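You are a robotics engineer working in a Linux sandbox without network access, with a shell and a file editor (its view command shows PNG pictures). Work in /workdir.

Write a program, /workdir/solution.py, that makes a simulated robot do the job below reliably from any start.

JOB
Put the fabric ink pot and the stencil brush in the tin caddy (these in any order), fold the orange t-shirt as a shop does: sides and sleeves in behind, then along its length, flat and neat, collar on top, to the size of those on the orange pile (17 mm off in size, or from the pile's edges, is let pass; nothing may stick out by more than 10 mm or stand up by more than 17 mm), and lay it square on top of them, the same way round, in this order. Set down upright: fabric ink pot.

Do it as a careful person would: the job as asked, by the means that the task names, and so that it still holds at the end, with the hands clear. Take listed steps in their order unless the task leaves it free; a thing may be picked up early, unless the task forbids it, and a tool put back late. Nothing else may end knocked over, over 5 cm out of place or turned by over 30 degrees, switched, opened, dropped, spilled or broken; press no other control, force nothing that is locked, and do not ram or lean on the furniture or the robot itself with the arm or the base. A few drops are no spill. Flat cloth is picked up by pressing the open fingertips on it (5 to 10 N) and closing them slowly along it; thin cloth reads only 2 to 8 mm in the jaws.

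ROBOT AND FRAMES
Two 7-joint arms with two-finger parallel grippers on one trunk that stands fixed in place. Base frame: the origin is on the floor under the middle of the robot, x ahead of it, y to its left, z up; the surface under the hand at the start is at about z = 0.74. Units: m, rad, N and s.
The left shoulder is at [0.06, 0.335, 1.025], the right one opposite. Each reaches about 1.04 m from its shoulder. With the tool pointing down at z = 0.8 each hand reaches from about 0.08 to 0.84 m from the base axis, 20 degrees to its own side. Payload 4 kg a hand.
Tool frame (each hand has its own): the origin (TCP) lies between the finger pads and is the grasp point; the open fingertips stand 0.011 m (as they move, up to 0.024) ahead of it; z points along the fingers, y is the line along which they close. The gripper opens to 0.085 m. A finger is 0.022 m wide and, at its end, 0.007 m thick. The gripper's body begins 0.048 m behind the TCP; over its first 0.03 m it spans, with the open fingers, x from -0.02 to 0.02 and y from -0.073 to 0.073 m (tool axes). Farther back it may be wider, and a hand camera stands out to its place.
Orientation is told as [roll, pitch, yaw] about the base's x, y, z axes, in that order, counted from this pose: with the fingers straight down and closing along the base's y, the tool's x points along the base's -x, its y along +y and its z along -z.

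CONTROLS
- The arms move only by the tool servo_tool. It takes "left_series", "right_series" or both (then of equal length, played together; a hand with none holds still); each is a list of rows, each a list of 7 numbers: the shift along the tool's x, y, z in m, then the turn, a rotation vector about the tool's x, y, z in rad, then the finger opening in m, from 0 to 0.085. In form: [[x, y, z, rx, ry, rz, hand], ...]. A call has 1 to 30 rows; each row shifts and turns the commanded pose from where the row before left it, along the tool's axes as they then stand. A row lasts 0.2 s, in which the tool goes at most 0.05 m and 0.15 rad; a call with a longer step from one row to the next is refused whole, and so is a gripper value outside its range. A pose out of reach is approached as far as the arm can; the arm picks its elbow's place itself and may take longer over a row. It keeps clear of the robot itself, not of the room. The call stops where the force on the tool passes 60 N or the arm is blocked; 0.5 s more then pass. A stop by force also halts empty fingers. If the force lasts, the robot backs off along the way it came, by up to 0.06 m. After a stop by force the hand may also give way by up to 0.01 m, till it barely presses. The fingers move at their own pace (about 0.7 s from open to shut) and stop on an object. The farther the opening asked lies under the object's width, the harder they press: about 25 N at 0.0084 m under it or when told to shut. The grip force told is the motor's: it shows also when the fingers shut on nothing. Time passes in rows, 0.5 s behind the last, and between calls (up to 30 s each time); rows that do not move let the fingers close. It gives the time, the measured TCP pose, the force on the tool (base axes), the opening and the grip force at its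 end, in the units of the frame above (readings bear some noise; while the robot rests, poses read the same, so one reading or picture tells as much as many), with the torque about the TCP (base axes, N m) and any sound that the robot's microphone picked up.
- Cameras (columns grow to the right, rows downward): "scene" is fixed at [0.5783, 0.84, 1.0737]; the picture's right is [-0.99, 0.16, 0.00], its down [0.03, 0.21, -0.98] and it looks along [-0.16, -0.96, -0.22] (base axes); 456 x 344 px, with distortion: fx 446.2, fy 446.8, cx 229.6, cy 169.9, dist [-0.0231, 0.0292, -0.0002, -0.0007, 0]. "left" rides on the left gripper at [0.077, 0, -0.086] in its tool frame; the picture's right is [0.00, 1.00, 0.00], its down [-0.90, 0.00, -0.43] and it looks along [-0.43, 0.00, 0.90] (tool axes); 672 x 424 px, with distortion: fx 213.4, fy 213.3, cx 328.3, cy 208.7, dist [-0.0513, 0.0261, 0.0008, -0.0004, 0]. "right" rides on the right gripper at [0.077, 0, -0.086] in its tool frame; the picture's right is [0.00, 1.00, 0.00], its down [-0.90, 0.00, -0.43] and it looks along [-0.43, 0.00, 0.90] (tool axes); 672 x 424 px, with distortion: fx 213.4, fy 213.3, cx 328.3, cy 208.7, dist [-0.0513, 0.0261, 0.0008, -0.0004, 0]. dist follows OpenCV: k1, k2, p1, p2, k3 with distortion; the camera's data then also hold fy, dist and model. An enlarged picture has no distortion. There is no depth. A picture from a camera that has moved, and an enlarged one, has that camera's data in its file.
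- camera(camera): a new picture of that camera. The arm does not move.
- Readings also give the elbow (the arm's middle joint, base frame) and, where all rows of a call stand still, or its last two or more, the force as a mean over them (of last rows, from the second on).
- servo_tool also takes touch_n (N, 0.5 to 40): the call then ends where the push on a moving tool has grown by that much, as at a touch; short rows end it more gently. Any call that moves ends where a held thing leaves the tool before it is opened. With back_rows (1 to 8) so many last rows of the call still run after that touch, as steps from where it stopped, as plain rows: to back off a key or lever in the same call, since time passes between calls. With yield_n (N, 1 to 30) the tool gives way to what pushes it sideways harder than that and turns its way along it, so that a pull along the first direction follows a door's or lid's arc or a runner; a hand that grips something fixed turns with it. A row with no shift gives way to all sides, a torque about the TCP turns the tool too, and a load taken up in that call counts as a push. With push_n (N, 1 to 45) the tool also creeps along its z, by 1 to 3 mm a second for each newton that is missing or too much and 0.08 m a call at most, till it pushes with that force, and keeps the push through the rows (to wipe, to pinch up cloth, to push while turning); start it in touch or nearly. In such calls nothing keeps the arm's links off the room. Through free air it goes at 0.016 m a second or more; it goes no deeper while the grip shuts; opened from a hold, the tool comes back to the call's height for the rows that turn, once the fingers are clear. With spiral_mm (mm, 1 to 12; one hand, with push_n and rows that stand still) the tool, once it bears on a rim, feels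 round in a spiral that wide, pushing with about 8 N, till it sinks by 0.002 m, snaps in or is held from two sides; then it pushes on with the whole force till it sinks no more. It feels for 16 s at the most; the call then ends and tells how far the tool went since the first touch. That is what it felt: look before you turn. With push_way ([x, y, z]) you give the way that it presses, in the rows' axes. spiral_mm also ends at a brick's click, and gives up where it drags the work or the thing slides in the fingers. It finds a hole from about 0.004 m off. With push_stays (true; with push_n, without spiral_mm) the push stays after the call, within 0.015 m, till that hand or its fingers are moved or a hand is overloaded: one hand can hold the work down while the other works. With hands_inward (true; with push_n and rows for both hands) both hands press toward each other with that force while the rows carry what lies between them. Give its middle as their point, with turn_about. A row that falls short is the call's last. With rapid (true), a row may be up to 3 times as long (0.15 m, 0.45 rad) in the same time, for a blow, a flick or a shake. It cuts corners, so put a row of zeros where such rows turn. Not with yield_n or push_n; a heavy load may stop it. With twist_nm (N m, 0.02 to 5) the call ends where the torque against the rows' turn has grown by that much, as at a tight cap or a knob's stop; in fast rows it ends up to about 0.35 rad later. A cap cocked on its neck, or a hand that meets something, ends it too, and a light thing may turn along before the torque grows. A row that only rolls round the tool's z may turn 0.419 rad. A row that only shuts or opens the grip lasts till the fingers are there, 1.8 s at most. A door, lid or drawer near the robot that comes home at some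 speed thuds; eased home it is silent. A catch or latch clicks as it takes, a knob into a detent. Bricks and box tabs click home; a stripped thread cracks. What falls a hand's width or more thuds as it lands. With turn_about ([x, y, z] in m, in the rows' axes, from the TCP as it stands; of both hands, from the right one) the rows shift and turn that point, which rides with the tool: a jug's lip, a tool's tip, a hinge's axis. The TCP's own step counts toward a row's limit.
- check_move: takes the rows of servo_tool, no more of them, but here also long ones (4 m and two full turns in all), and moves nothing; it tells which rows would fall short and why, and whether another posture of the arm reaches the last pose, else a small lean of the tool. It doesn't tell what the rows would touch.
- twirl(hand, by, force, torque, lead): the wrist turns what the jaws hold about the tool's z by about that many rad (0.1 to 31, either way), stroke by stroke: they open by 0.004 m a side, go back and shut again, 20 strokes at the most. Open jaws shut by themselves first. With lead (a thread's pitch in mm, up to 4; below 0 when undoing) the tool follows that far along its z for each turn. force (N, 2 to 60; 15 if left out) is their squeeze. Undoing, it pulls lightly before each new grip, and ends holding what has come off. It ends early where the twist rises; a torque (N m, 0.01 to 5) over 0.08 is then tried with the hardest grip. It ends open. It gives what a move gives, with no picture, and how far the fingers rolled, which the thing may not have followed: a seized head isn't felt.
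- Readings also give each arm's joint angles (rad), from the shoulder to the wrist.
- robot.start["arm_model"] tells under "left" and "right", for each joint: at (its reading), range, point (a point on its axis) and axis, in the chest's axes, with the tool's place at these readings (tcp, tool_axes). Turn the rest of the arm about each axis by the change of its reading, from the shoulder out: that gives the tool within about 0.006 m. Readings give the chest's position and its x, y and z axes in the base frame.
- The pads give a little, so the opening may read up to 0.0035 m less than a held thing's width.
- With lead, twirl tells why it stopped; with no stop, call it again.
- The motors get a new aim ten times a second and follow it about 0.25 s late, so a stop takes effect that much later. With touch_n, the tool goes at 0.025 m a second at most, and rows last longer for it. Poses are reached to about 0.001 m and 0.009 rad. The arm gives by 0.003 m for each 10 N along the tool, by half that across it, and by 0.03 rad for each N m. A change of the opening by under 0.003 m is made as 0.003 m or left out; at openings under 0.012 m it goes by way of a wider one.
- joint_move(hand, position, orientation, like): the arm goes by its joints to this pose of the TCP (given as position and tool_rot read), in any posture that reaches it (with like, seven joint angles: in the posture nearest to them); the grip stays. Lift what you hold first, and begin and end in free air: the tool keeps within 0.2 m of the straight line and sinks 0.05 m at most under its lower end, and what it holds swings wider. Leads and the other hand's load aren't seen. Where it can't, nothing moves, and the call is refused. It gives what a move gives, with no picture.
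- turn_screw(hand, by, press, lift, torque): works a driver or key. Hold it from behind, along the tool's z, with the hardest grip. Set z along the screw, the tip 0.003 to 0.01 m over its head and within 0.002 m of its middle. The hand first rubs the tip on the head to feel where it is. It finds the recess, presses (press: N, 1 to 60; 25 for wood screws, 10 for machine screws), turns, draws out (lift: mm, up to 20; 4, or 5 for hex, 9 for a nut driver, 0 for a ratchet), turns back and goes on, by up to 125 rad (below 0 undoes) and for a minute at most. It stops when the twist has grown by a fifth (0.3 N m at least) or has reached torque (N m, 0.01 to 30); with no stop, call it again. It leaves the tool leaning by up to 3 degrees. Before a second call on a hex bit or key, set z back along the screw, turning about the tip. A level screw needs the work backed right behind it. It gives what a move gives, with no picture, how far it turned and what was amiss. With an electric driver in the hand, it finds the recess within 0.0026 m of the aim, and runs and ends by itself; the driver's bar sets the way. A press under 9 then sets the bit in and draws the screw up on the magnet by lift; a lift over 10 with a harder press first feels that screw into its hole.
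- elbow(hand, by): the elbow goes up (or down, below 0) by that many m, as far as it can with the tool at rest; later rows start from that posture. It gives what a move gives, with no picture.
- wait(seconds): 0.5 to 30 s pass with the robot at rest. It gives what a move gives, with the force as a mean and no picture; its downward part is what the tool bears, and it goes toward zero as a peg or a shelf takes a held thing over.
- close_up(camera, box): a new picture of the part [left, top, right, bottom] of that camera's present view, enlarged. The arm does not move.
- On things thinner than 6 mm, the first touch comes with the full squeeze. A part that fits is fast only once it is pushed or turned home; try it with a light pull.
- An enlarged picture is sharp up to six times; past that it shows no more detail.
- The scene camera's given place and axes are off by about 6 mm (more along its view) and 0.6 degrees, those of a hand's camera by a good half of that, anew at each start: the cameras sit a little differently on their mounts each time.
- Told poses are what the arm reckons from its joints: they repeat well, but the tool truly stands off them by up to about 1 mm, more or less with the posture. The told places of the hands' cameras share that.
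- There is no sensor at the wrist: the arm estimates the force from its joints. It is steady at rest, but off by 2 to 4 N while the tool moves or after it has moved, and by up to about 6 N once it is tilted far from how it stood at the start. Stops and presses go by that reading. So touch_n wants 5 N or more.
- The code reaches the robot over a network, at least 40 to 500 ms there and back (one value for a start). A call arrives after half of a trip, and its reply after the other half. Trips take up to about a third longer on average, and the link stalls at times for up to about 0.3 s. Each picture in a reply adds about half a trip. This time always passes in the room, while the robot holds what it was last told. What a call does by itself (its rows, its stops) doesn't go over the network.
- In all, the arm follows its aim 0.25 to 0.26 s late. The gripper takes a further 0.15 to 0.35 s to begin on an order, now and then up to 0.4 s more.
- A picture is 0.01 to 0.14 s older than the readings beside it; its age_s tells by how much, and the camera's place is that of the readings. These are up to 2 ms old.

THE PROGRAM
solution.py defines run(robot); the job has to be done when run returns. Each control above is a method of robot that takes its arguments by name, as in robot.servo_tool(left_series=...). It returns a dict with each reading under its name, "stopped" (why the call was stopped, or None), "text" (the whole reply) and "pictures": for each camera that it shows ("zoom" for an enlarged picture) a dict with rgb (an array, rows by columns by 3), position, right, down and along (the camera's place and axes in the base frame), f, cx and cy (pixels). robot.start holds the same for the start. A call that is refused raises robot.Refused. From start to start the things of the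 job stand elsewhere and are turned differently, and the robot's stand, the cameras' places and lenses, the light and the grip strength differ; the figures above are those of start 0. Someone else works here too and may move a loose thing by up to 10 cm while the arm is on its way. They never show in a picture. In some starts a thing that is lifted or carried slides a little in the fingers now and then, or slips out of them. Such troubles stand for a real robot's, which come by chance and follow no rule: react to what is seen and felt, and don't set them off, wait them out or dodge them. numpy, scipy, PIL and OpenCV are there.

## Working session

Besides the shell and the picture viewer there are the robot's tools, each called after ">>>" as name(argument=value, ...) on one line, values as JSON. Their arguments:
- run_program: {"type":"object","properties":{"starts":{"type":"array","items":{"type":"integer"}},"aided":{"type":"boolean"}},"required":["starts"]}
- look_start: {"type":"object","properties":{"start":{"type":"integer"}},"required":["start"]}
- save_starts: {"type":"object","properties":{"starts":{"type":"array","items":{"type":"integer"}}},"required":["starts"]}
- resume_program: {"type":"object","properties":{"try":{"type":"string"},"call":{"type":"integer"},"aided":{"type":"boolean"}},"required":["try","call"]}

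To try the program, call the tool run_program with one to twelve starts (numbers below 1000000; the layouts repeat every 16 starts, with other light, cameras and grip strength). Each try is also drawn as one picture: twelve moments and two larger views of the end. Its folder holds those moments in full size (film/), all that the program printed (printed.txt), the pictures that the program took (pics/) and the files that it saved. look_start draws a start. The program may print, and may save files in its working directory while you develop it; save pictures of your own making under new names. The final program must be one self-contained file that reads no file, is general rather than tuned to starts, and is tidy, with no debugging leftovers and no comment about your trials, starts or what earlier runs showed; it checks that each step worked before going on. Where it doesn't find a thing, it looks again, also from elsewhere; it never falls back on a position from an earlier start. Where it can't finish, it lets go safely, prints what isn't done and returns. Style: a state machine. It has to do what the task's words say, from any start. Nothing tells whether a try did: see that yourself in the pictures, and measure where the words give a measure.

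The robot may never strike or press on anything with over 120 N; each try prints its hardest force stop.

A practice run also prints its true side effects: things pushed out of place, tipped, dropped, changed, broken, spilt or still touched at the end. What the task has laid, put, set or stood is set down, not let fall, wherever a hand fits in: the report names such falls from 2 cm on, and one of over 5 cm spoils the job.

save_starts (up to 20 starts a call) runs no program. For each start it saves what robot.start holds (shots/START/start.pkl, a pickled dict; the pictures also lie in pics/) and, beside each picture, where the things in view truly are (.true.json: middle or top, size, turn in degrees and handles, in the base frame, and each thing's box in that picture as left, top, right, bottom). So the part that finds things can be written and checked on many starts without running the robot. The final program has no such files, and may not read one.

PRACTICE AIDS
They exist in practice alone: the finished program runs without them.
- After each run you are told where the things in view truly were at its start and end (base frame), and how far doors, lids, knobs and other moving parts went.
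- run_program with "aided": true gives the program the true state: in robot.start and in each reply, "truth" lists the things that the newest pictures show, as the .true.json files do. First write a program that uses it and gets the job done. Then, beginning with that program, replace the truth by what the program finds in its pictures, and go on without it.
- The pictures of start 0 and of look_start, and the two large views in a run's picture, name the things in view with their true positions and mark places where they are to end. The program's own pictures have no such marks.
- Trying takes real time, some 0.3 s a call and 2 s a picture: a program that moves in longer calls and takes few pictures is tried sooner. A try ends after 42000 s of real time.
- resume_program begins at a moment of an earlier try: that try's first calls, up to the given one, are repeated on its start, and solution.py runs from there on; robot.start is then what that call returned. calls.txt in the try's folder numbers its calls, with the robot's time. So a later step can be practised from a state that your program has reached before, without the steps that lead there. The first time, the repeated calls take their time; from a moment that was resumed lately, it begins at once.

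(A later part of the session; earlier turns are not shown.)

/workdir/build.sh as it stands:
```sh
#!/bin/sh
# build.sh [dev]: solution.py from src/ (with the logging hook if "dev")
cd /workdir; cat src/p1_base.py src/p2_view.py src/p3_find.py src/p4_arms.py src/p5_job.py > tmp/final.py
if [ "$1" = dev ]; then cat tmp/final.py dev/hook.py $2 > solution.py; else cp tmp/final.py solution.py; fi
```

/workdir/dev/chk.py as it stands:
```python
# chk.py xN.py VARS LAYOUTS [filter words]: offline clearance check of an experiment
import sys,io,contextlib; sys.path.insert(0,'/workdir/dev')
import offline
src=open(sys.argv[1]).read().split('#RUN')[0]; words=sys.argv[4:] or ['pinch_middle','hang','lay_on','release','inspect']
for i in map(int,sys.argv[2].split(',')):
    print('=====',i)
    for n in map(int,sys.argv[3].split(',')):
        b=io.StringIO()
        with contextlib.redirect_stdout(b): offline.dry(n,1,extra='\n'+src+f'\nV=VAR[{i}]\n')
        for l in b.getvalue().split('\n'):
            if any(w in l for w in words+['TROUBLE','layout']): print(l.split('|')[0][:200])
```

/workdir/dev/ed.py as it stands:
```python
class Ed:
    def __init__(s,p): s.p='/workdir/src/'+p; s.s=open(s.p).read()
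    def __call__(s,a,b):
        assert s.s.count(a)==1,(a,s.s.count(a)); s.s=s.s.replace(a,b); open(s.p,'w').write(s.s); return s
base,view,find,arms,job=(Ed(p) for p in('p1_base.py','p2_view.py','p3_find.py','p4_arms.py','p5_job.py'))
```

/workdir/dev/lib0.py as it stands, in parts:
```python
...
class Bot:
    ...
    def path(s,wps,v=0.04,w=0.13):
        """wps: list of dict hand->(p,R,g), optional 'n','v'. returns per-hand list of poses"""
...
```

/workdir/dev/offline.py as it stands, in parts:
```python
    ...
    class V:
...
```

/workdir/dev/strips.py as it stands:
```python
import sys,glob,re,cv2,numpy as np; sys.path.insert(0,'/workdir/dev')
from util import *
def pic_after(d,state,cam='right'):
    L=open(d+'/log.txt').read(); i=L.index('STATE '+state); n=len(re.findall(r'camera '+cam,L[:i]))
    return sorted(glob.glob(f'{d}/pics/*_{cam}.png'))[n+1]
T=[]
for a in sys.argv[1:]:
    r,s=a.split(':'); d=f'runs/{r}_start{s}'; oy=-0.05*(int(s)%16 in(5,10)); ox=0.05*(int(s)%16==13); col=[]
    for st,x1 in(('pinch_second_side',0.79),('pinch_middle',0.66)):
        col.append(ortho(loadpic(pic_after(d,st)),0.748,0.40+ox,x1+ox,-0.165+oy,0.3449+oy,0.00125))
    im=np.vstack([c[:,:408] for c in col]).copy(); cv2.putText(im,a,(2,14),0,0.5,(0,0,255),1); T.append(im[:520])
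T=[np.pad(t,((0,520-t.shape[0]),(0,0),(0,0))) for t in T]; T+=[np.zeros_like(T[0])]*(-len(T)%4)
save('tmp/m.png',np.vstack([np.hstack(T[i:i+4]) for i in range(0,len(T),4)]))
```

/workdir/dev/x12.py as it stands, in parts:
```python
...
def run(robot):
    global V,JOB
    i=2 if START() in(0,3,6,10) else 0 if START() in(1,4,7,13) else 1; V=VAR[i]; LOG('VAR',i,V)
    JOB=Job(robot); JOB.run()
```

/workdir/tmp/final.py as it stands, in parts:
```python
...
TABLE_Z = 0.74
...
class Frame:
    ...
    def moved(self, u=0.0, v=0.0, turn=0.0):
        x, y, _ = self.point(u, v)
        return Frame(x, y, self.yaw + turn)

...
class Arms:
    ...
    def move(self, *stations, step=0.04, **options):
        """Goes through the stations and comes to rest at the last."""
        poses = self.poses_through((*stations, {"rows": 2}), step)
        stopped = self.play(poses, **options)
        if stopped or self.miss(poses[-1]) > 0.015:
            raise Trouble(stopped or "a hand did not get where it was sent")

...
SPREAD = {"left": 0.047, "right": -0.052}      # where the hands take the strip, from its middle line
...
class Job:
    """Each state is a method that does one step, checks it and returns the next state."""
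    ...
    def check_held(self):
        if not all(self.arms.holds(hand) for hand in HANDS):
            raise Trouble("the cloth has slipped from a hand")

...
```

View /workdir/tmp/m.png

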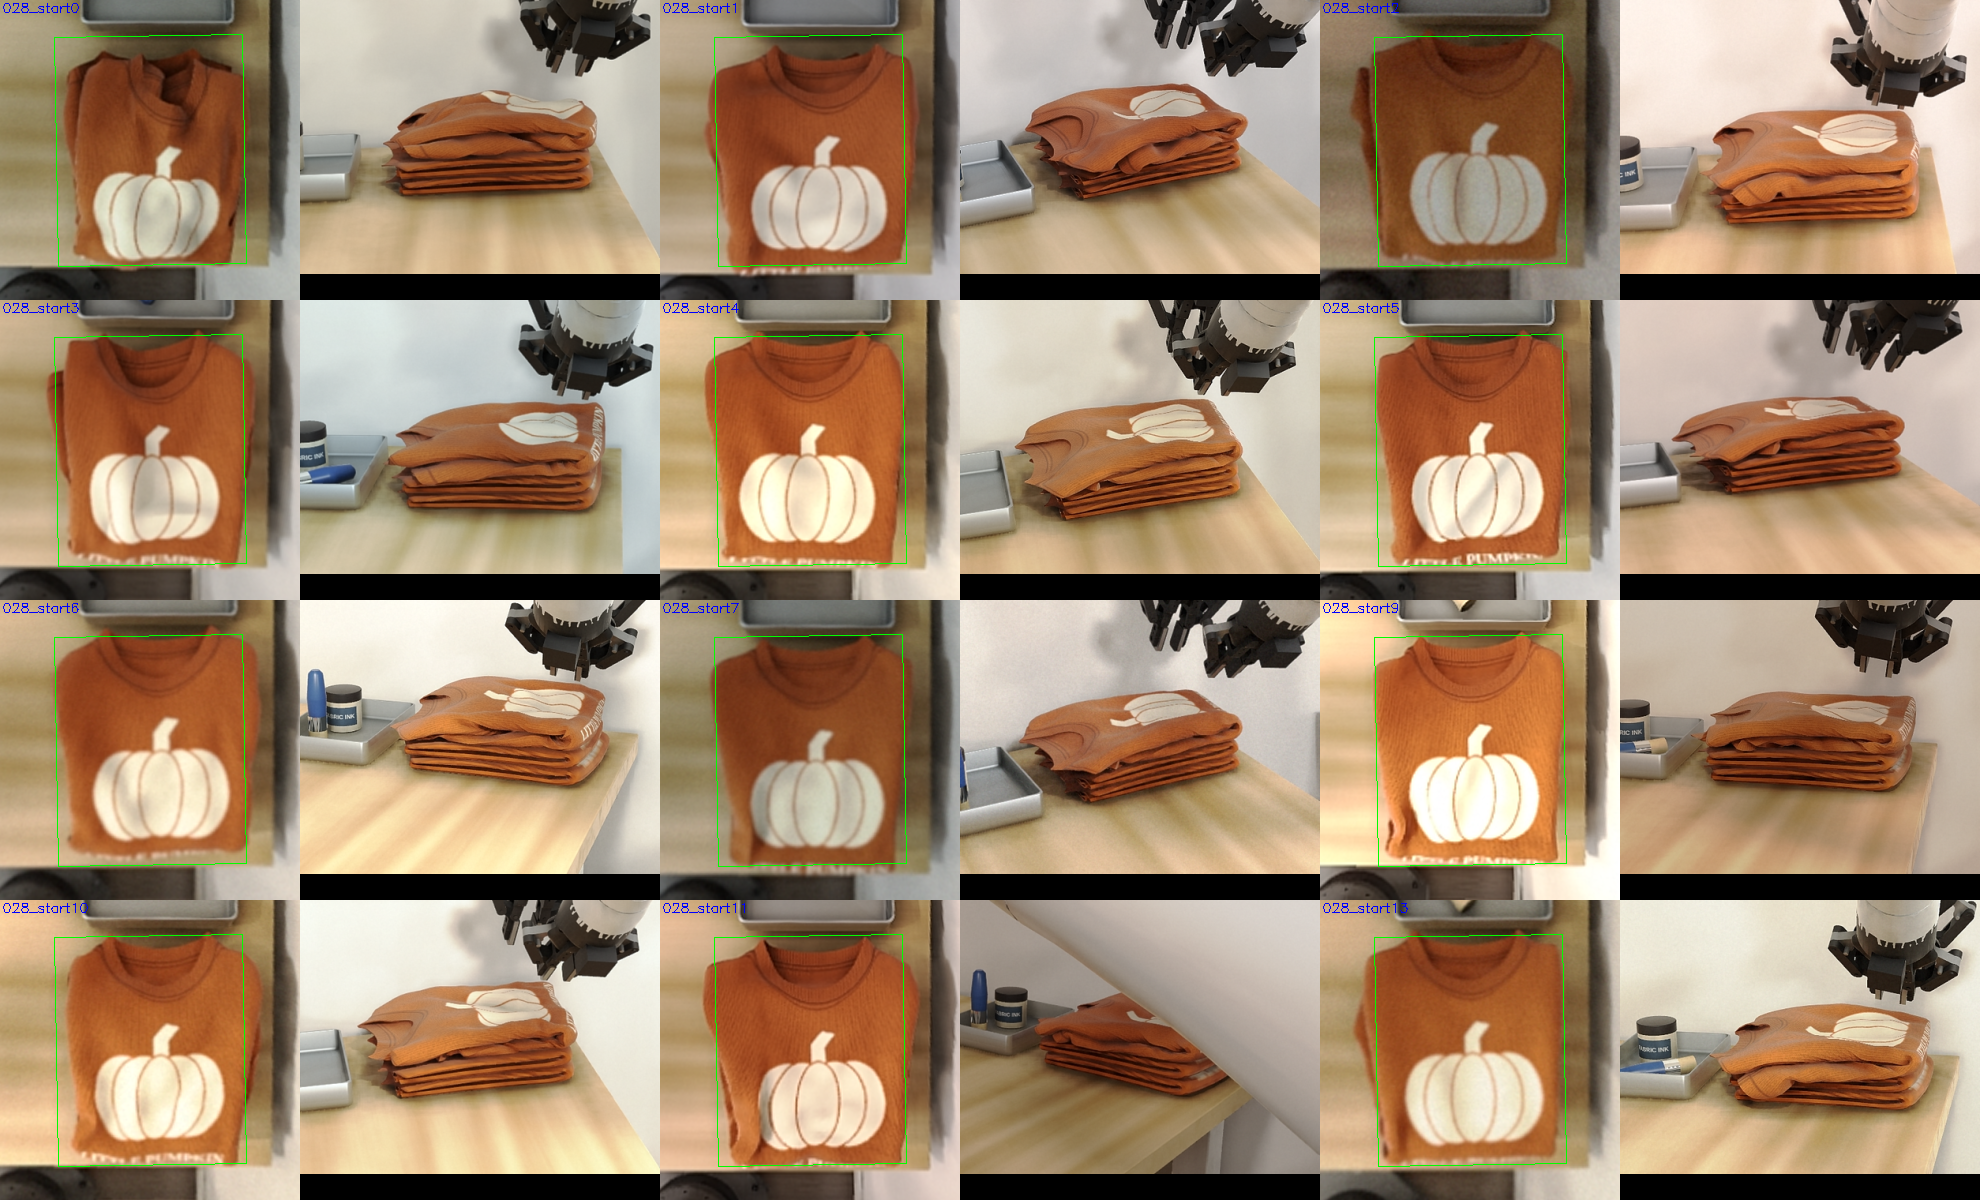

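```bash
cd /workdir; python3 dev/trk2.py 027; python3 dev/ev.py 027
```

```text
027_start10 0.04 strip ['0.4381x0.1813'] [(4.9, 3.6), (4.9, 4.3), (7.2, 7.2)] held [(5.9, 6.8)] o [0, 11, 5, 5]
    lay1     neck  108 -19 L 114 R  -87 tipL  12 tipR  59 hem  42 -25 | W 202 far   0 -13 near  -1  13 u  24  15 top 0.829
    inspect  neck  109 -11 L 117 R  -87 tipL  12 tipR  56 hem  50 -13 | W 205 far  10  -5 near  -6   8 u   7   2 top 0.815
027_start6 0.04 strip ['0.4356x0.1854'] [(4.4, 3.6), (4.0, 4.0), (6.8, 6.4)] held [(4.8, 4.8)] o [9, 3, 8, 7]
    lay1     neck  119   1 L  96 R -100 tipL -21 tipR  25 hem  78 -44 | W 196 far   3  -4 near  -6   4 u  19  18 top 0.820
    inspect  neck  118  -1 L  98 R  -97 tipL -17 tipR  28 hem  78 -45 | W 195 far   2  -4 near  -7   2 u  10  12 top 0.814
027_start4 0.04 strip ['0.4365x0.1765'] [(4.8, 4.4), (4.8, 4.8), (5.9, 7.7)] held [(5.3, 6.8)] o [3, 6, 6, 9]
    lay1     neck  109 -16 L 116 R  -87 tipL   0 tipR  65 hem  76 -24 | W 204 far   4 -10 near  -7   9 u  18  16 top 0.828
    inspect  neck  111 -17 L 120 R  -89 tipL   8 tipR  64 hem  76 -23 | W 210 far   7 -13 near  -6  11 u  10   0 top 0.819
027_start7 0.04 strip ['0.4349x0.1792'] [(5.2, 5.7), (4.7, 5.2), (7.3, 7.3)] held [(4.7, 6.8)] o [20, 7, 17, 11]
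    lay1     neck  112  -1 L 115 R  -98 tipL   0 tipR  35 hem  73 -35 | W 214 far  18  -6 near  -7   3 u  21  16 top 0.829
    inspect  neck  112 -10 L 118 R  -96 tipL   4 tipR  38 hem  66 -33 | W 215 far  12 -13 near  -4   6 u  13  -8 top 0.819
027_start1 0.04 strip ['0.4327x0.1837'] [(4.4, 4.8), (3.7, 5.4), (7.5, 8.5)] held [(6.1, 7.5)] o [2, 12, 13, 4, 8, 12]
    lay1     neck  112 -12 L 105 R  -89 tipL -11 tipR  55 hem  73 -43 | W 194 far  -2  -8 near  -6   3 u  15  16 top 0.826
    inspect  neck  113  -9 L 108 R  -97 tipL  -1 tipR  50 hem  94 -59 | W 205 far   3 -13 near  -2   1 u   7   0 top 0.816
027_start5 0.04 strip ['0.4353x0.1816'] [(4.4, 3.6), (4.0, 4.4), (7.2, 7.2)] held [(6.8, 6.4)] o [20, 0, 14, 4]
    lay1     neck  112  23 L 101 R  -99 tipL -17 tipR  17 hem  79 -59 | W 200 far  30  18 near  -9   8 u  15  20 top 0.833
    inspect  neck  113   6 L 109 R  -98 tipL  -9 tipR  17 hem  77 -67 | W 208 far  21   1 near -14   5 u   3   2 top 0.819
027_start3 0.044 strip ['0.4345x0.1820'] [(3.5, 4.8), (3.5, 3.5), (7.7, 7.7)] held [(6.1, 7.2)] o [3, 10, 11, 8]
    lay1     neck  111  -6 L  98 R  -88 tipL -20 tipR  30 hem  66 -38 | W 186 far  -3  -1 near  -7   2 u  15  21 top 0.826
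    inspect  neck  115   0 L  99 R -101 tipL -16 tipR  24 hem  79 -38 | W 200 far   4  -7 near  -4   2 u   5   1 top 0.816
027_start0 0.044 strip ['0.4394x0.1792'] [(6.1, 6.5), (6.8, 7.2), (7.6, 6.8)] held [(6.1, 6.5)] o [8, 8, 11, 11]
    lay1     neck  116  -7 L 109 R  -88 tipL -16 tipR  42 hem  64 -36 | W 198 far   7  -1 near  -8  10 u  21  18 top 0.827
    inspect  neck  116  -7 L 109 R  -90 tipL -11 tipR  38 hem  54 -42 | W 200 far   7  -3 near  -7  11 u  15   0 top 0.819
027_start13 0.044 strip ['0.4338x0.1802'] [(4.3, 3.9), (3.9, 4.7), (7.0, 6.2)] held [(4.3, 5.9)] o [5, 13, 11, 9]
    lay1     neck  111 -12 L 117 R  -97 tipL   0 tipR  45 hem  67 -46 | W 215 far   9 -16 near  -3   9 u  23  15 top 0.821
    inspect  neck  112  -7 L 119 R  -98 tipL   1 tipR  46 hem  77 -41 | W 218 far  16 -12 near -10   9 u   5   1 top 0.817
027_start11 0.044 strip ['0.4349x0.1823'] [(4.4, 4.0), (4.8, 4.4), (7.2, 7.6)] held [(6.4, 6.8)] o [4, 2, 10, 2, 3, 7]
    lay1     neck  109   0 L  98 R  -88 tipL -23 tipR  46 hem  49 -45 | W 187 far   2   4 near  -5   9 u  16  13 top 0.826
    inspect  neck  106  -9 L 107 R  -95 tipL -17 tipR  33 hem  47 -52 | W 202 far   2 -11 near  -1   7 u  16   0 top 0.815
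027_start9 0.044 strip ['0.4356x0.1835'] [(5.1, 3.5), (4.5, 3.8), (6.1, 6.7)] held [(5.1, 4.8)] o [6, 0, 0, 5]
    lay1     neck  116  -6 L  95 R  -88 tipL  -3 tipR  48 hem  56 -26 | W 183 far  -5   0 near  -2  10 u  19  18 top 0.821
    inspect  neck  117 -12 L  97 R  -89 tipL   2 tipR  49 hem  60 -33 | W 186 far  -9  -7 near  -3   9 u  11  10 top 0.820
027_start2 0.044 strip ['0.4368x0.1836'] [(3.6, 5.6), (5.3, 5.3), (6.0, 7.7)] held [(4.8, 6.8)] o [4, 3, 6, 3]
    lay1     neck  108  -3 L  99 R  -89 tipL -17 tipR  52 hem  47 -23 | W 189 far   0   0 near  -7  10 u  17  14 top 0.825
    inspect  neck  109   2 L  98 R  -90 tipL -15 tipR  44 hem  51 -11 | W 189 far   5   5 near  -3   6 u  11   0 top 0.816
```

View /workdir/tmp/m.png

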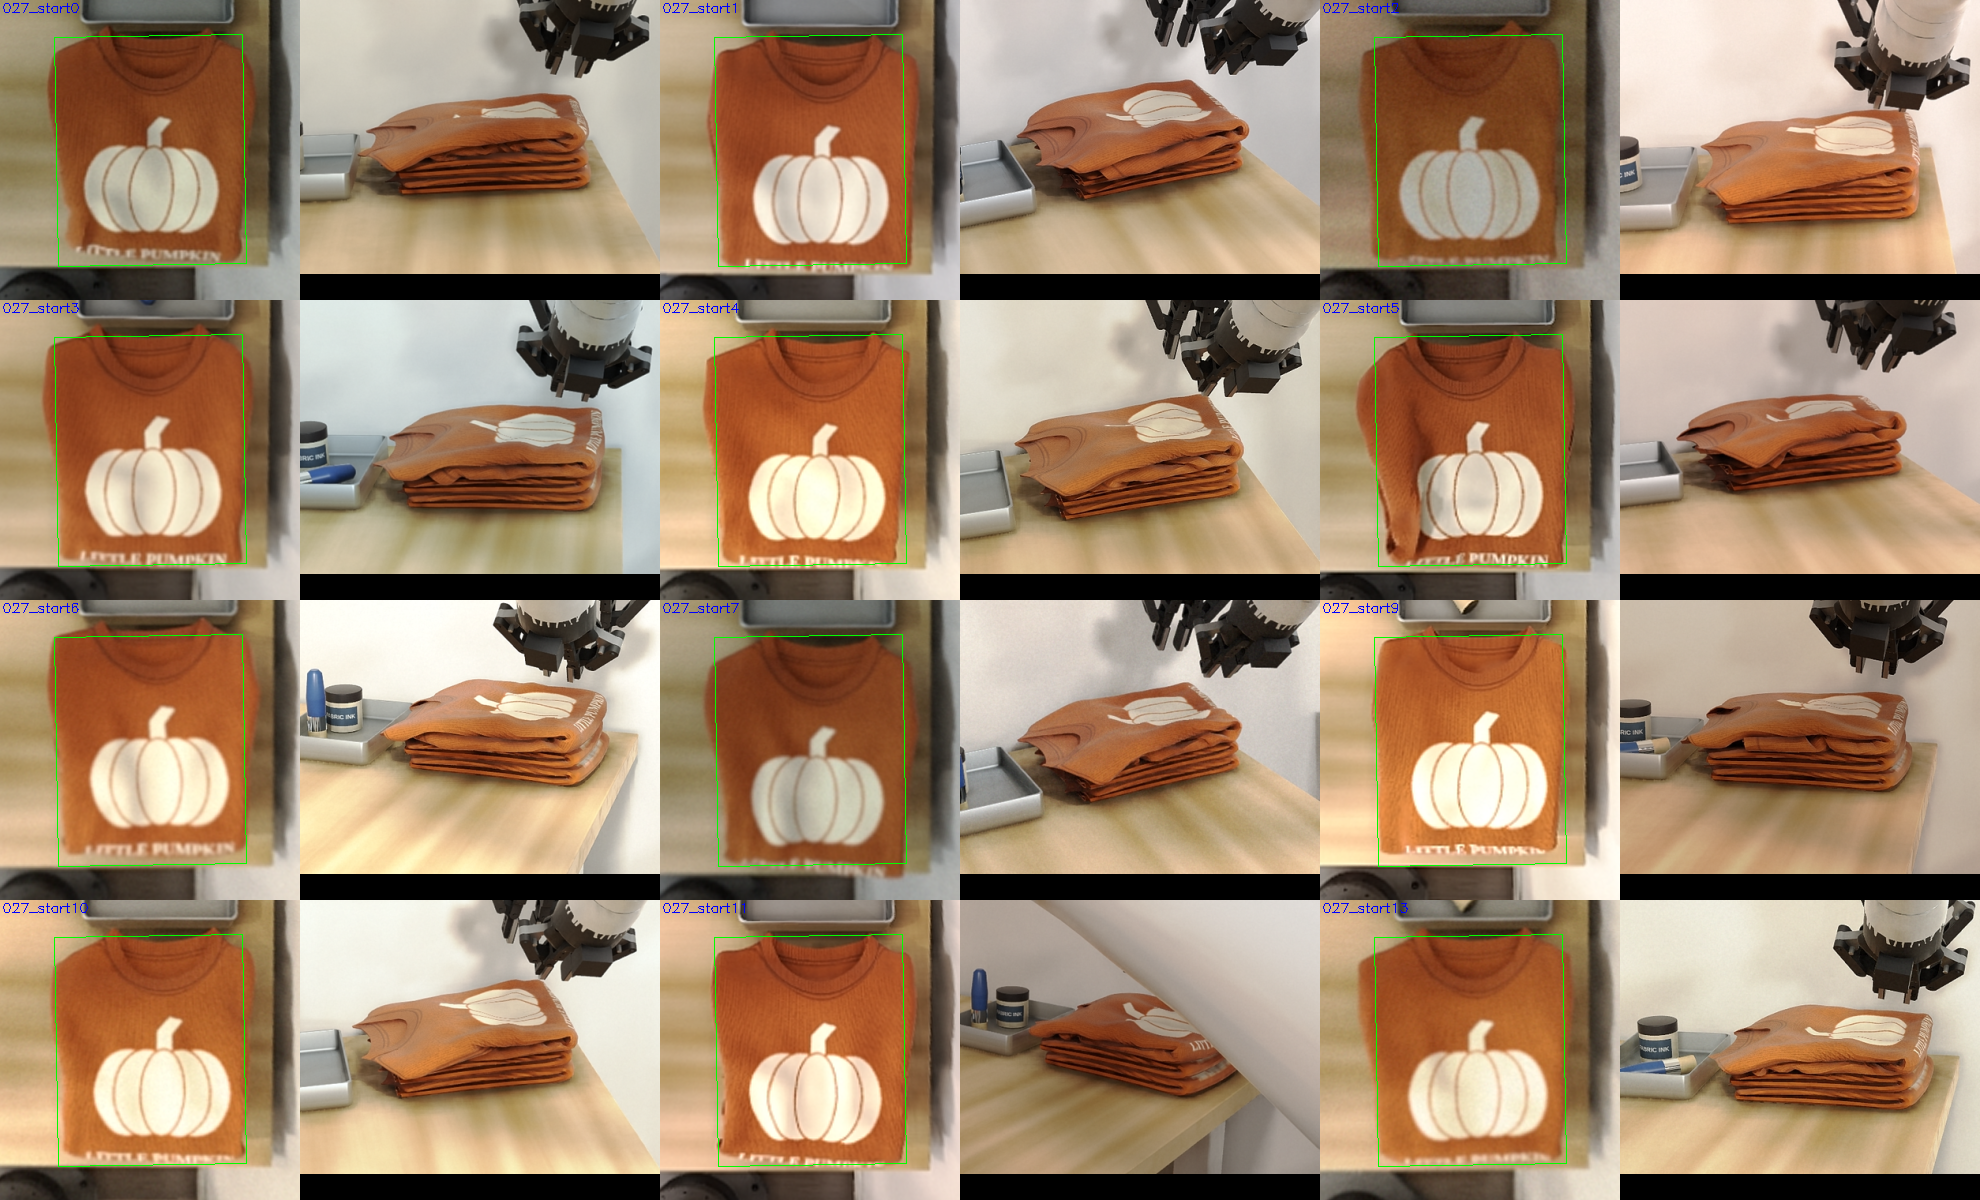

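```bash
cd /workdir; python3 dev/strips.py 023:2 026:9 028:0 028:1; for r in 023_start2 026_start9 028_start0 028_start1; do echo == $r; awk '/STATE pinch_second_side/,/STATE draw_onto|STATE hang|STATE lay_on/' runs/$r/log.txt | head -32 | cut -c1-260; done | grep -v '^  \[' | cut -c1-330 | awk '{ if ($1=="l"||$1=="r") {split($0,a,"el"); print a[1]} else print }' | head -100
```

```text
== 023_start2
STATE pinch_second_side call=69 real=579
       r [ 0.4596 -0.0146  1.1094] F [1.9, -2.4, -0.6] w 0.0852 
    TRUTH pinch_second_side {'corners': [[0.682, -0.226, 0.751], [0.762, 0.122, 0.743], [0.452, 0.213, 0.744], [0.422, -0.232, 0.743]], 'top_z': 0.762, 'own_corners': [[0.467, -0.236, 0.742], [0.682, -0.226, 0.751], [0.762, 0.122, 0.743], [0.574, 0.104, 0.741]
       l [0.6026 0.1745 0.8823] F [-0.2, 1.3, 0.1] w 0.0852 
       r [ 0.6126 -0.2031  0.8826] F [2.1, -2.4, -2.0] w 0.0852 
       l [0.6024 0.1747 0.7694] F [1.3, 0.5, 0.2] w 0.0405 
       r [ 0.6124 -0.204   0.7694] F [0.6, -2.0, -1.9] w 0.0405 
       l [0.6038 0.1738 0.7663] F [0.1, 0.8, 6.4] w 0.0053 
       r [ 0.6147 -0.203   0.7664] F [2.0, -2.3, 7.1] w 0.0048 
    PINCH pinch_second_side 0.0053 0.0048
STATE fold_second_side call=74 real=735
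       l [0.6011 0.1758 0.7738] F [-0.2, -0.2, 0.7] w 0.0032 
       r [ 0.6103 -0.2046  0.7731] F [1.1, -1.9, -1.6] w 0.0024 
       l [0.49   0.3418 1.0234] F [0.1, 0.7, 1.4] w 0.0852 
       r [ 0.5225 -0.166   0.9628] F [2.2, -2.4, -3.0] w 0.0224 
STATE pinch_middle call=76 real=858
       r [ 0.4462 -0.0164  0.9871] F [2.0, -3.0, -3.6] w 0.0852 
    TRUTH pinch_middle {'corners': [[0.615, -0.223, 0.742], [0.609, 0.19, 0.754], [0.434, 0.19, 0.754], [0.426, -0.231, 0.742]], 'top_z': 0.771, 'own_corners': [[0.471, -0.235, 0.742], [0.546, -0.212, 0.742], [0.467, 0.122, 0.747], [0.581, 0.104, 0.742]], 'nec
    = measure_strip (0.5232,-0.0065,90.5) 0.4289x0.1818 top 0.745
       l [0.4902 0.3419 1.0239] F [0.9, -1.3, -0.2] w 0.0852 
       r [ 0.5849 -0.1561  0.9599] F [2.1, -0.5, -2.1] w 0.0852 
== 026_start9
STATE pinch_second_side call=86 real=1164
       r [0.4595 0.0954 1.1098] F [2.1, -0.7, 1.1] w 0.0851 
    TRUTH pinch_second_side {'corners': [[0.681, -0.113, 0.751], [0.759, 0.237, 0.744], [0.419, 0.294, 0.741], [0.421, -0.12, 0.744]], 'top_z': 0.762, 'own_corners': [[0.467, -0.122, 0.742], [0.681, -0.113, 0.751], [0.759, 0.237, 0.744], [0.566, 0.217, 0.741]]
       l [0.5949 0.2865 0.882 ] F [-1.1, -1.0, 0.4] w 0.0851 
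       r [ 0.6114 -0.0905  0.8825] F [0.6, -0.8, 1.3] w 0.0851 
       l [0.595  0.2867 0.7698] F [-1.7, -0.3, -0.9] w 0.04 
       r [ 0.6113 -0.0905  0.7693] F [0.0, -1.0, 2.2] w 0.04 
       l [0.5961 0.2855 0.7663] F [-2.1, -1.8, 7.2] w 0.0045 
       r [ 0.6119 -0.0899  0.7662] F [0.6, -0.2, 7.0] w 0.0029 
    PINCH pinch_second_side 0.0045 0.0029
STATE fold_second_side call=91 real=1599
       l [0.5934 0.2869 0.775 ] F [-2.1, -0.2, 0.5] w 0.0038 
       r [ 0.6099 -0.091   0.7753] F [0.8, -0.7, 1.5] w 0.0029 
       l [0.4792 0.4512 1.0237] F [-1.1, 0.0, -0.6] w 0.0848 
       r [ 0.5214 -0.055   0.9629] F [0.7, -1.0, 0.7] w 0.0218 
STATE pinch_middle call=93 real=1838
       r [0.442  0.0942 0.9874] F [2.1, -1.6, 1.1] w 0.0848 
    TRUTH pinch_middle {'corners': [[0.615, -0.11, 0.742], [0.606, 0.302, 0.745], [0.461, 0.323, 0.742], [0.421, -0.116, 0.745]], 'top_z': 0.774, 'own_corners': [[0.467, -0.119, 0.742], [0.546, -0.097, 0.742], [0.465, 0.227, 0.746], [0.582, 0.218, 0.741]], 'ne
    = measure_strip (0.5217,0.1059,90.6) 0.4245x0.1800 top 0.745
       l [0.4792 0.4509 1.0242] F [-1.7, -0.3, -0.1] w 0.0848 
       r [ 0.5839 -0.0828  0.9609] F [0.2, -1.0, 0.9] w 0.0848 
== 028_start0
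STATE pinch_second_side call=69 real=601
       r [0.4615 0.0921 1.1102] F [-0.5, 0.1, 0.0] w 0.085 
    TRUTH pinch_second_side {'corners': [[0.686, -0.113, 0.751], [0.758, 0.237, 0.743], [0.427, 0.295, 0.742], [0.423, -0.122, 0.744]], 'top_z': 0.763, 'own_corners': [[0.468, -0.126, 0.742], [0.686, -0.113, 0.751], [0.758, 0.237, 0.743], [0.578, 0.209, 0.741]
       l [0.5948 0.2821 0.8827] F [0.2, 0.0, 0.3] w 0.085 
       r [ 0.6174 -0.0921  0.883 ] F [0.1, -1.2, 1.8] w 0.085 
       l [0.5936 0.2828 0.7694] F [-1.0, -0.5, 1.5] w 0.04 
       r [ 0.6162 -0.0926  0.7691] F [0.6, -1.2, 0.7] w 0.0396 
       l [0.5947 0.2825 0.7666] F [-0.9, -0.6, 7.4] w 0.0047 
       r [ 0.6166 -0.091   0.7668] F [0.4, -1.7, 6.9] w 0.0047 
    PINCH pinch_second_side 0.0047 0.0047
STATE fold_second_side call=74 real=782
       l [0.5926 0.2829 0.7755] F [-0.3, -0.7, 0.3] w 0.0047 
       r [ 0.6158 -0.0932  0.7728] F [0.2, -0.4, 1.3] w 0.0025 
       l [0.4754 0.4469 1.0223] F [-0.2, -1.2, 0.1] w 0.0853 
       r [ 0.5253 -0.0564  0.9629] F [0.5, 0.3, 0.0] w 0.0223 
STATE pinch_middle call=76 real=940
       r [0.4443 0.0898 0.9868] F [1.5, 0.9, 0.7] w 0.0853 
    TRUTH pinch_middle {'corners': [[0.62, -0.112, 0.747], [0.603, 0.3, 0.744], [0.449, 0.304, 0.757], [0.425, -0.115, 0.75]], 'top_z': 0.768, 'own_corners': [[0.467, -0.122, 0.742], [0.551, -0.101, 0.742], [0.454, 0.226, 0.749], [0.599, 0.21, 0.741]], 'neck':
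    = measure_strip (0.5260,0.1020,90.5) 0.4223x0.1699 top 0.745
       l [0.4748 0.4466 1.0222] F [-0.1, -1.0, 0.2] w 0.0853 
       r [ 0.5881 -0.0854  0.9599] F [0.0, 0.1, 0.4] w 0.0853 
== 028_start1
STATE pinch_second_side call=69 real=591
       r [0.4596 0.0963 1.1101] F [1.0, 0.6, -0.4] w 0.0853 
    TRUTH pinch_second_side {'corners': [[0.675, -0.114, 0.75], [0.754, 0.235, 0.745], [0.413, 0.296, 0.746], [0.42, -0.117, 0.75]], 'top_z': 0.761, 'own_corners': [[0.476, -0.121, 0.742], [0.675, -0.114, 0.75], [0.754, 0.235, 0.745], [0.568, 0.22, 0.741]], 'n
       l [0.5832 0.2863 0.8813] F [-1.0, 0.7, 0.6] w 0.0847 
       r [ 0.6119 -0.0869  0.8835] F [-0.6, -0.9, 0.6] w 0.0853 
       l [0.5846 0.2865 0.7697] F [-1.6, 2.3, -0.4] w 0.0405 
       r [ 0.6111 -0.0872  0.7691] F [-1.5, -1.2, 1.2] w 0.0401 
       l [0.5856 0.2863 0.766 ] F [-1.7, 1.2, 6.6] w 0.0044 
       r [ 0.6117 -0.0861  0.7679] F [-1.2, -0.2, 6.9] w 0.0041 
    PINCH pinch_second_side 0.0044 0.0041
STATE fold_second_side call=74 real=770
       l [0.5822 0.287  0.7743] F [-1.1, 2.6, 0.4] w 0.0041 
       r [ 0.6091 -0.0881  0.7744] F [-1.9, 0.6, 0.2] w 0.0041 
       l [0.4635 0.4488 1.0225] F [-1.4, 1.2, -0.9] w 0.0853 
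       r [ 0.5201 -0.0537  0.9624] F [-1.0, -0.4, -1.1] w 0.0221 
STATE pinch_middle call=76 real=970
       r [0.4368 0.0935 0.9864] F [0.2, -0.7, 0.1] w 0.0853 
    TRUTH pinch_middle {'corners': [[0.621, -0.112, 0.754], [0.56, 0.329, 0.746], [0.426, 0.298, 0.741], [0.424, -0.114, 0.744]], 'top_z': 0.765, 'own_corners': [[0.48, -0.119, 0.742], [0.572, -0.117, 0.741], [0.448, 0.213, 0.748], [0.586, 0.224, 0.741]], 'nec
    = measure_strip (0.5179,0.1032,92.3) 0.4326x0.1720 top 0.745
       l [0.4636 0.4486 1.0229] F [-1.8, 1.7, 0.3] w 0.0853 
       r [ 0.5867 -0.0905  0.9596] F [0.2, -0.2, -0.1] w 0.0853 
```

View /workdir/tmp/m.png

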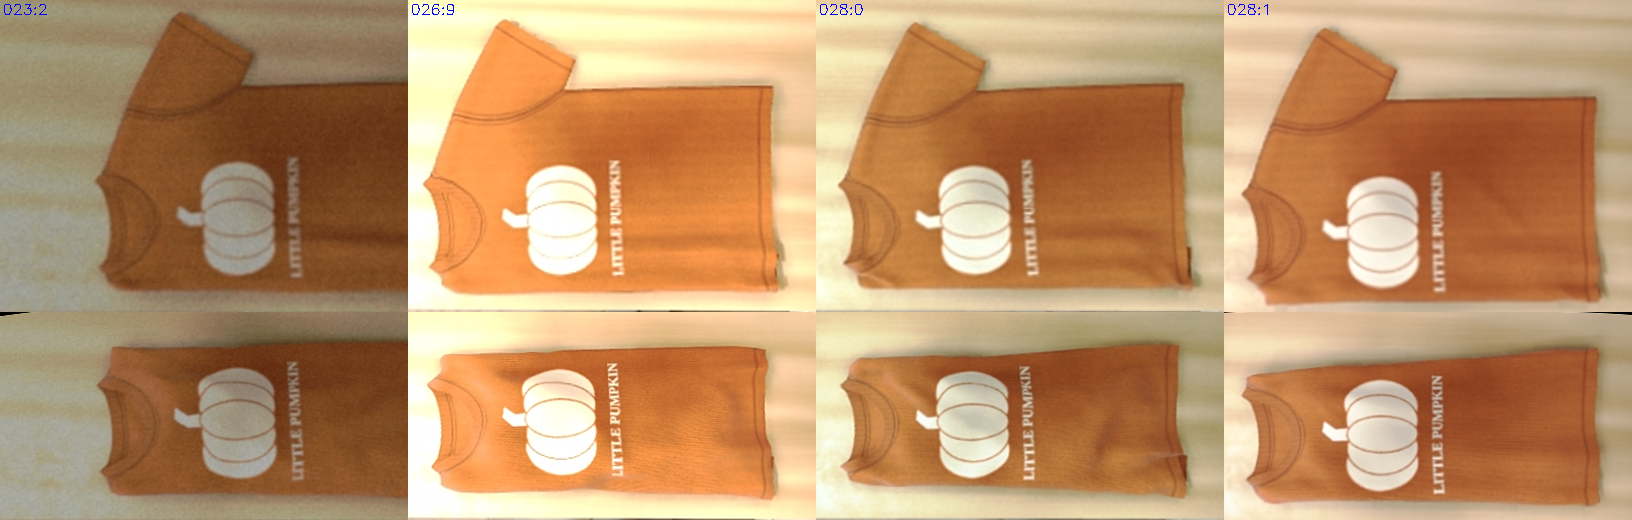

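```bash
cd /workdir; cat > dev/x13.py <<'EOF'

# name, pinch leans, laid leans (no squeeze), spreads
VAR=[('A',(31,-3),(43,9),(0.046,-0.051)),('B',(30,-2),(46,7),(0.055,-0.051)),('C',(27,-5),(44,4),(0.050,-0.052))]; V=VAR[0]
K=[0]; _mh=middle_hold
def middle_hold(frame,z,tilt=0.0,squeeze=0.0,leans=None,**k):
    SPREAD['left'],SPREAD['right']=V[3]
    if leans is None: leans=K[0]*np.array(V[1])+(1-K[0])*np.array(V[2])+np.array([260,-400])*squeeze
    return _mh(frame,z,tilt,squeeze,tuple(leans),**k)
_pm=Job.pinch_middle
def _p(s):
    K[0]=1; return _pm(s)
_p.__name__='pinch_middle'; Job.pinch_middle=_p
def _d(self):
    crease, pile = self.crease, self.pile.frame
    TRACK(self,'pinched',crease)
    way = ((crease.moved(-0.02), 0.066, 0), (crease.moved(-0.08), 0.11, 0), (crease.moved(-0.14, -0.003, 4), 0.12, 0),
           (pile.moved(0.022, 0.19, 102), 0.12, -5), (pile.moved(0.04, 0.11, 94), 0.125, -12),
           (pile.moved(0.04, 0.04, 84), 0.14, -18), (pile.moved(0.035, 0.0, 80), 0.155, -20),
           (pile.moved(0.03, -0.024, 78), 0.168, -21))
    S=[]
    for (frame,z,tilt),k in zip(way,(1,1,0.9,0.65,0.45,0.3,0.15,0.05)):
        K[0]=k; S.append(middle_hold(frame, TABLE_Z + z, tilt))
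    K[0]=0
    self.arms.move(*S, step=0.028)
    self.check_held()
    TRACK(self,'climbed',way[-1][0])
    self.target = pile.moved(u=0.0165 - self.pile.length / 2)
    return self.turn_onto_pile
_d.__name__='draw_onto_pile'; Job.draw_onto_pile=_d
def TRACK(*a): pass
#RUN
EOF
sed -n '/^#RUN/,$p' dev/x12.py | tail -n +2 >> dev/x13.py
sed -i 's/i=2 if START() in(0,3,6,10) else 0 if START() in(1,4,7,13) else 1/i=0 if START() in(0,3,6,11) else 1 if START() in(1,5,7,13) else 2/' dev/x13.py
./build.sh; python3 dev/chk.py dev/x13.py 0,1,2 0,5,13 draw turn_onto square release inspect pinch_middle
```

```text
===== 0
  draw_onto_pile t=206 arm=0.152 
  turn_onto_pile t=212 grip=0.017 rq6=0.124 
  release        t=215 rq6=0.124 
layout 0 t=224 ['r90/15', 'r51/15']
  draw_onto_pile t=205 arm=0.137 
  turn_onto_pile t=211 arm=0.152 grip=0.017 rq6=0.122 
  release        t=213 lq6=0.135 rq6=0.122 
  release        t=215 lq6=0.135 
layout 5 t=223 ['r90/15', 'r47/15']
  draw_onto_pile t=237 arm=0.145 
  turn_onto_pile t=243 grip=0.017 
layout 13 t=255 ['r90/15', 'l-17/15', 'r-25/15']
===== 1
  draw_onto_pile t=206 arm=0.146 
  turn_onto_pile t=212 wall=-0.495 rq6=0.129 step=0.305 
  release        t=215 lq6=0.126 rq6=0.129 
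  release        t=217 lq6=0.100 step=0.344 
layout 0 t=224 ['r90/15', 'r51/15']
  draw_onto_pile t=205 arm=0.130 
  turn_onto_pile t=211 arm=0.140 wall=-0.495 rq6=0.138 step=0.305 
  release        t=213 lq6=0.004 rq6=0.138 step=0.307 
  release        t=215 lq6=0.004 
layout 5 t=223 ['r90/15', 'r47/15']
  draw_onto_pile t=237 arm=0.140 
  turn_onto_pile t=243 arm=0.158 wall=-0.495 step=0.308 
layout 13 t=255 ['r90/15', 'l-17/15', 'r-25/15']
===== 2
  draw_onto_pile t=206 arm=0.142 
  turn_onto_pile t=212 arm=0.156 wall=-0.503 rq6=0.142 
  release        t=215 wall=-0.499 lq6=0.134 rq6=0.142 
  release        t=217 lq6=0.085 step=0.305 
layout 0 t=224 ['r90/15', 'r51/15']
  draw_onto_pile t=204 arm=0.128 
  turn_onto_pile t=210 arm=0.135 wall=-0.503 
  release        t=213 wall=-0.499 lq6=0.056 
  release        t=214 lq6=0.056 
layout 5 t=223 ['r90/15', 'r47/15']
  draw_onto_pile t=237 arm=0.128 
  turn_onto_pile t=243 arm=0.149 wall=-0.503 
  release        t=246 wall=-0.499 
layout 13 t=255 ['r90/15', 'l-17/15', 'r-25/15']
```

```bash
cd /workdir; sed -i "s/^VAR=.*/VAR=[('A',(31,-3),(43,9),(0.046,-0.051)),('B',(28,-2),(43,9),(0.055,-0.051)),('C',(25,-8),(43,9),(0.050,-0.051))]; V=VAR[0]/" dev/x13.py; python3 dev/chk.py dev/x13.py 1,2 0,5,13 draw turn_onto square release inspect pinch_middle; ./build.sh dev dev/x13.py
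```

```text
===== 1
  draw_onto_pile t=206 arm=0.151 
  turn_onto_pile t=212 rq6=0.124 
  release        t=215 rq6=0.124 
  release        t=217 lq6=0.126 step=0.305 
layout 0 t=224 ['r90/15', 'r51/15']
  draw_onto_pile t=204 arm=0.136 
  turn_onto_pile t=210 arm=0.148 rq6=0.122 
  release        t=213 lq6=0.054 rq6=0.122 
  release        t=214 lq6=0.054 
layout 5 t=223 ['r90/15', 'r47/15']
  draw_onto_pile t=237 arm=0.145 
layout 13 t=255 ['r90/15', 'l-17/15', 'r-25/15']
===== 2
  draw_onto_pile t=206 arm=0.143 
  turn_onto_pile t=211 rq6=0.123 
  release        t=214 lq6=0.112 rq6=0.123 
  release        t=217 lq6=0.074 step=0.359 
layout 0 t=224 ['r90/15', 'r51/15']
  draw_onto_pile t=204 arm=0.131 
  turn_onto_pile t=210 arm=0.149 rq6=0.122 
  release        t=213 lq6=0.041 rq6=0.122 
  release        t=214 lq6=0.041 
layout 5 t=222 ['r90/15', 'r47/15']
  draw_onto_pile t=237 arm=0.129 
layout 13 t=255 ['r90/15', 'l-17/15', 'r-25/15']
```

```bash
cd /workdir; python3 - <<'EOF'
import sys; sys.path.insert(0,'dev')
from ed import *
job("leans=(48, 21), opening=0.02","leans=(42, 20), opening=0.02")
EOF
./build.sh; python3 dev/chk.py dev/x13.py 0,1,2 0,5 release inspect; ./build.sh dev dev/x13.py
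```

```text
===== 0
  release        t=215 rq6=0.124 
layout 0 t=224 ['r90/15', 'r51/15']
  release        t=213 rq6=0.122 
layout 5 t=223 ['r90/15', 'r47/15']
===== 1
  release        t=215 rq6=0.124 
layout 0 t=224 ['r90/15', 'r51/15']
  release        t=213 rq6=0.122 
layout 5 t=223 ['r90/15', 'r47/15']
===== 2
  release        t=214 rq6=0.123 
layout 0 t=224 ['r90/15', 'r51/15']
  release        t=213 rq6=0.122 
layout 5 t=222 ['r90/15', 'r47/15']
```

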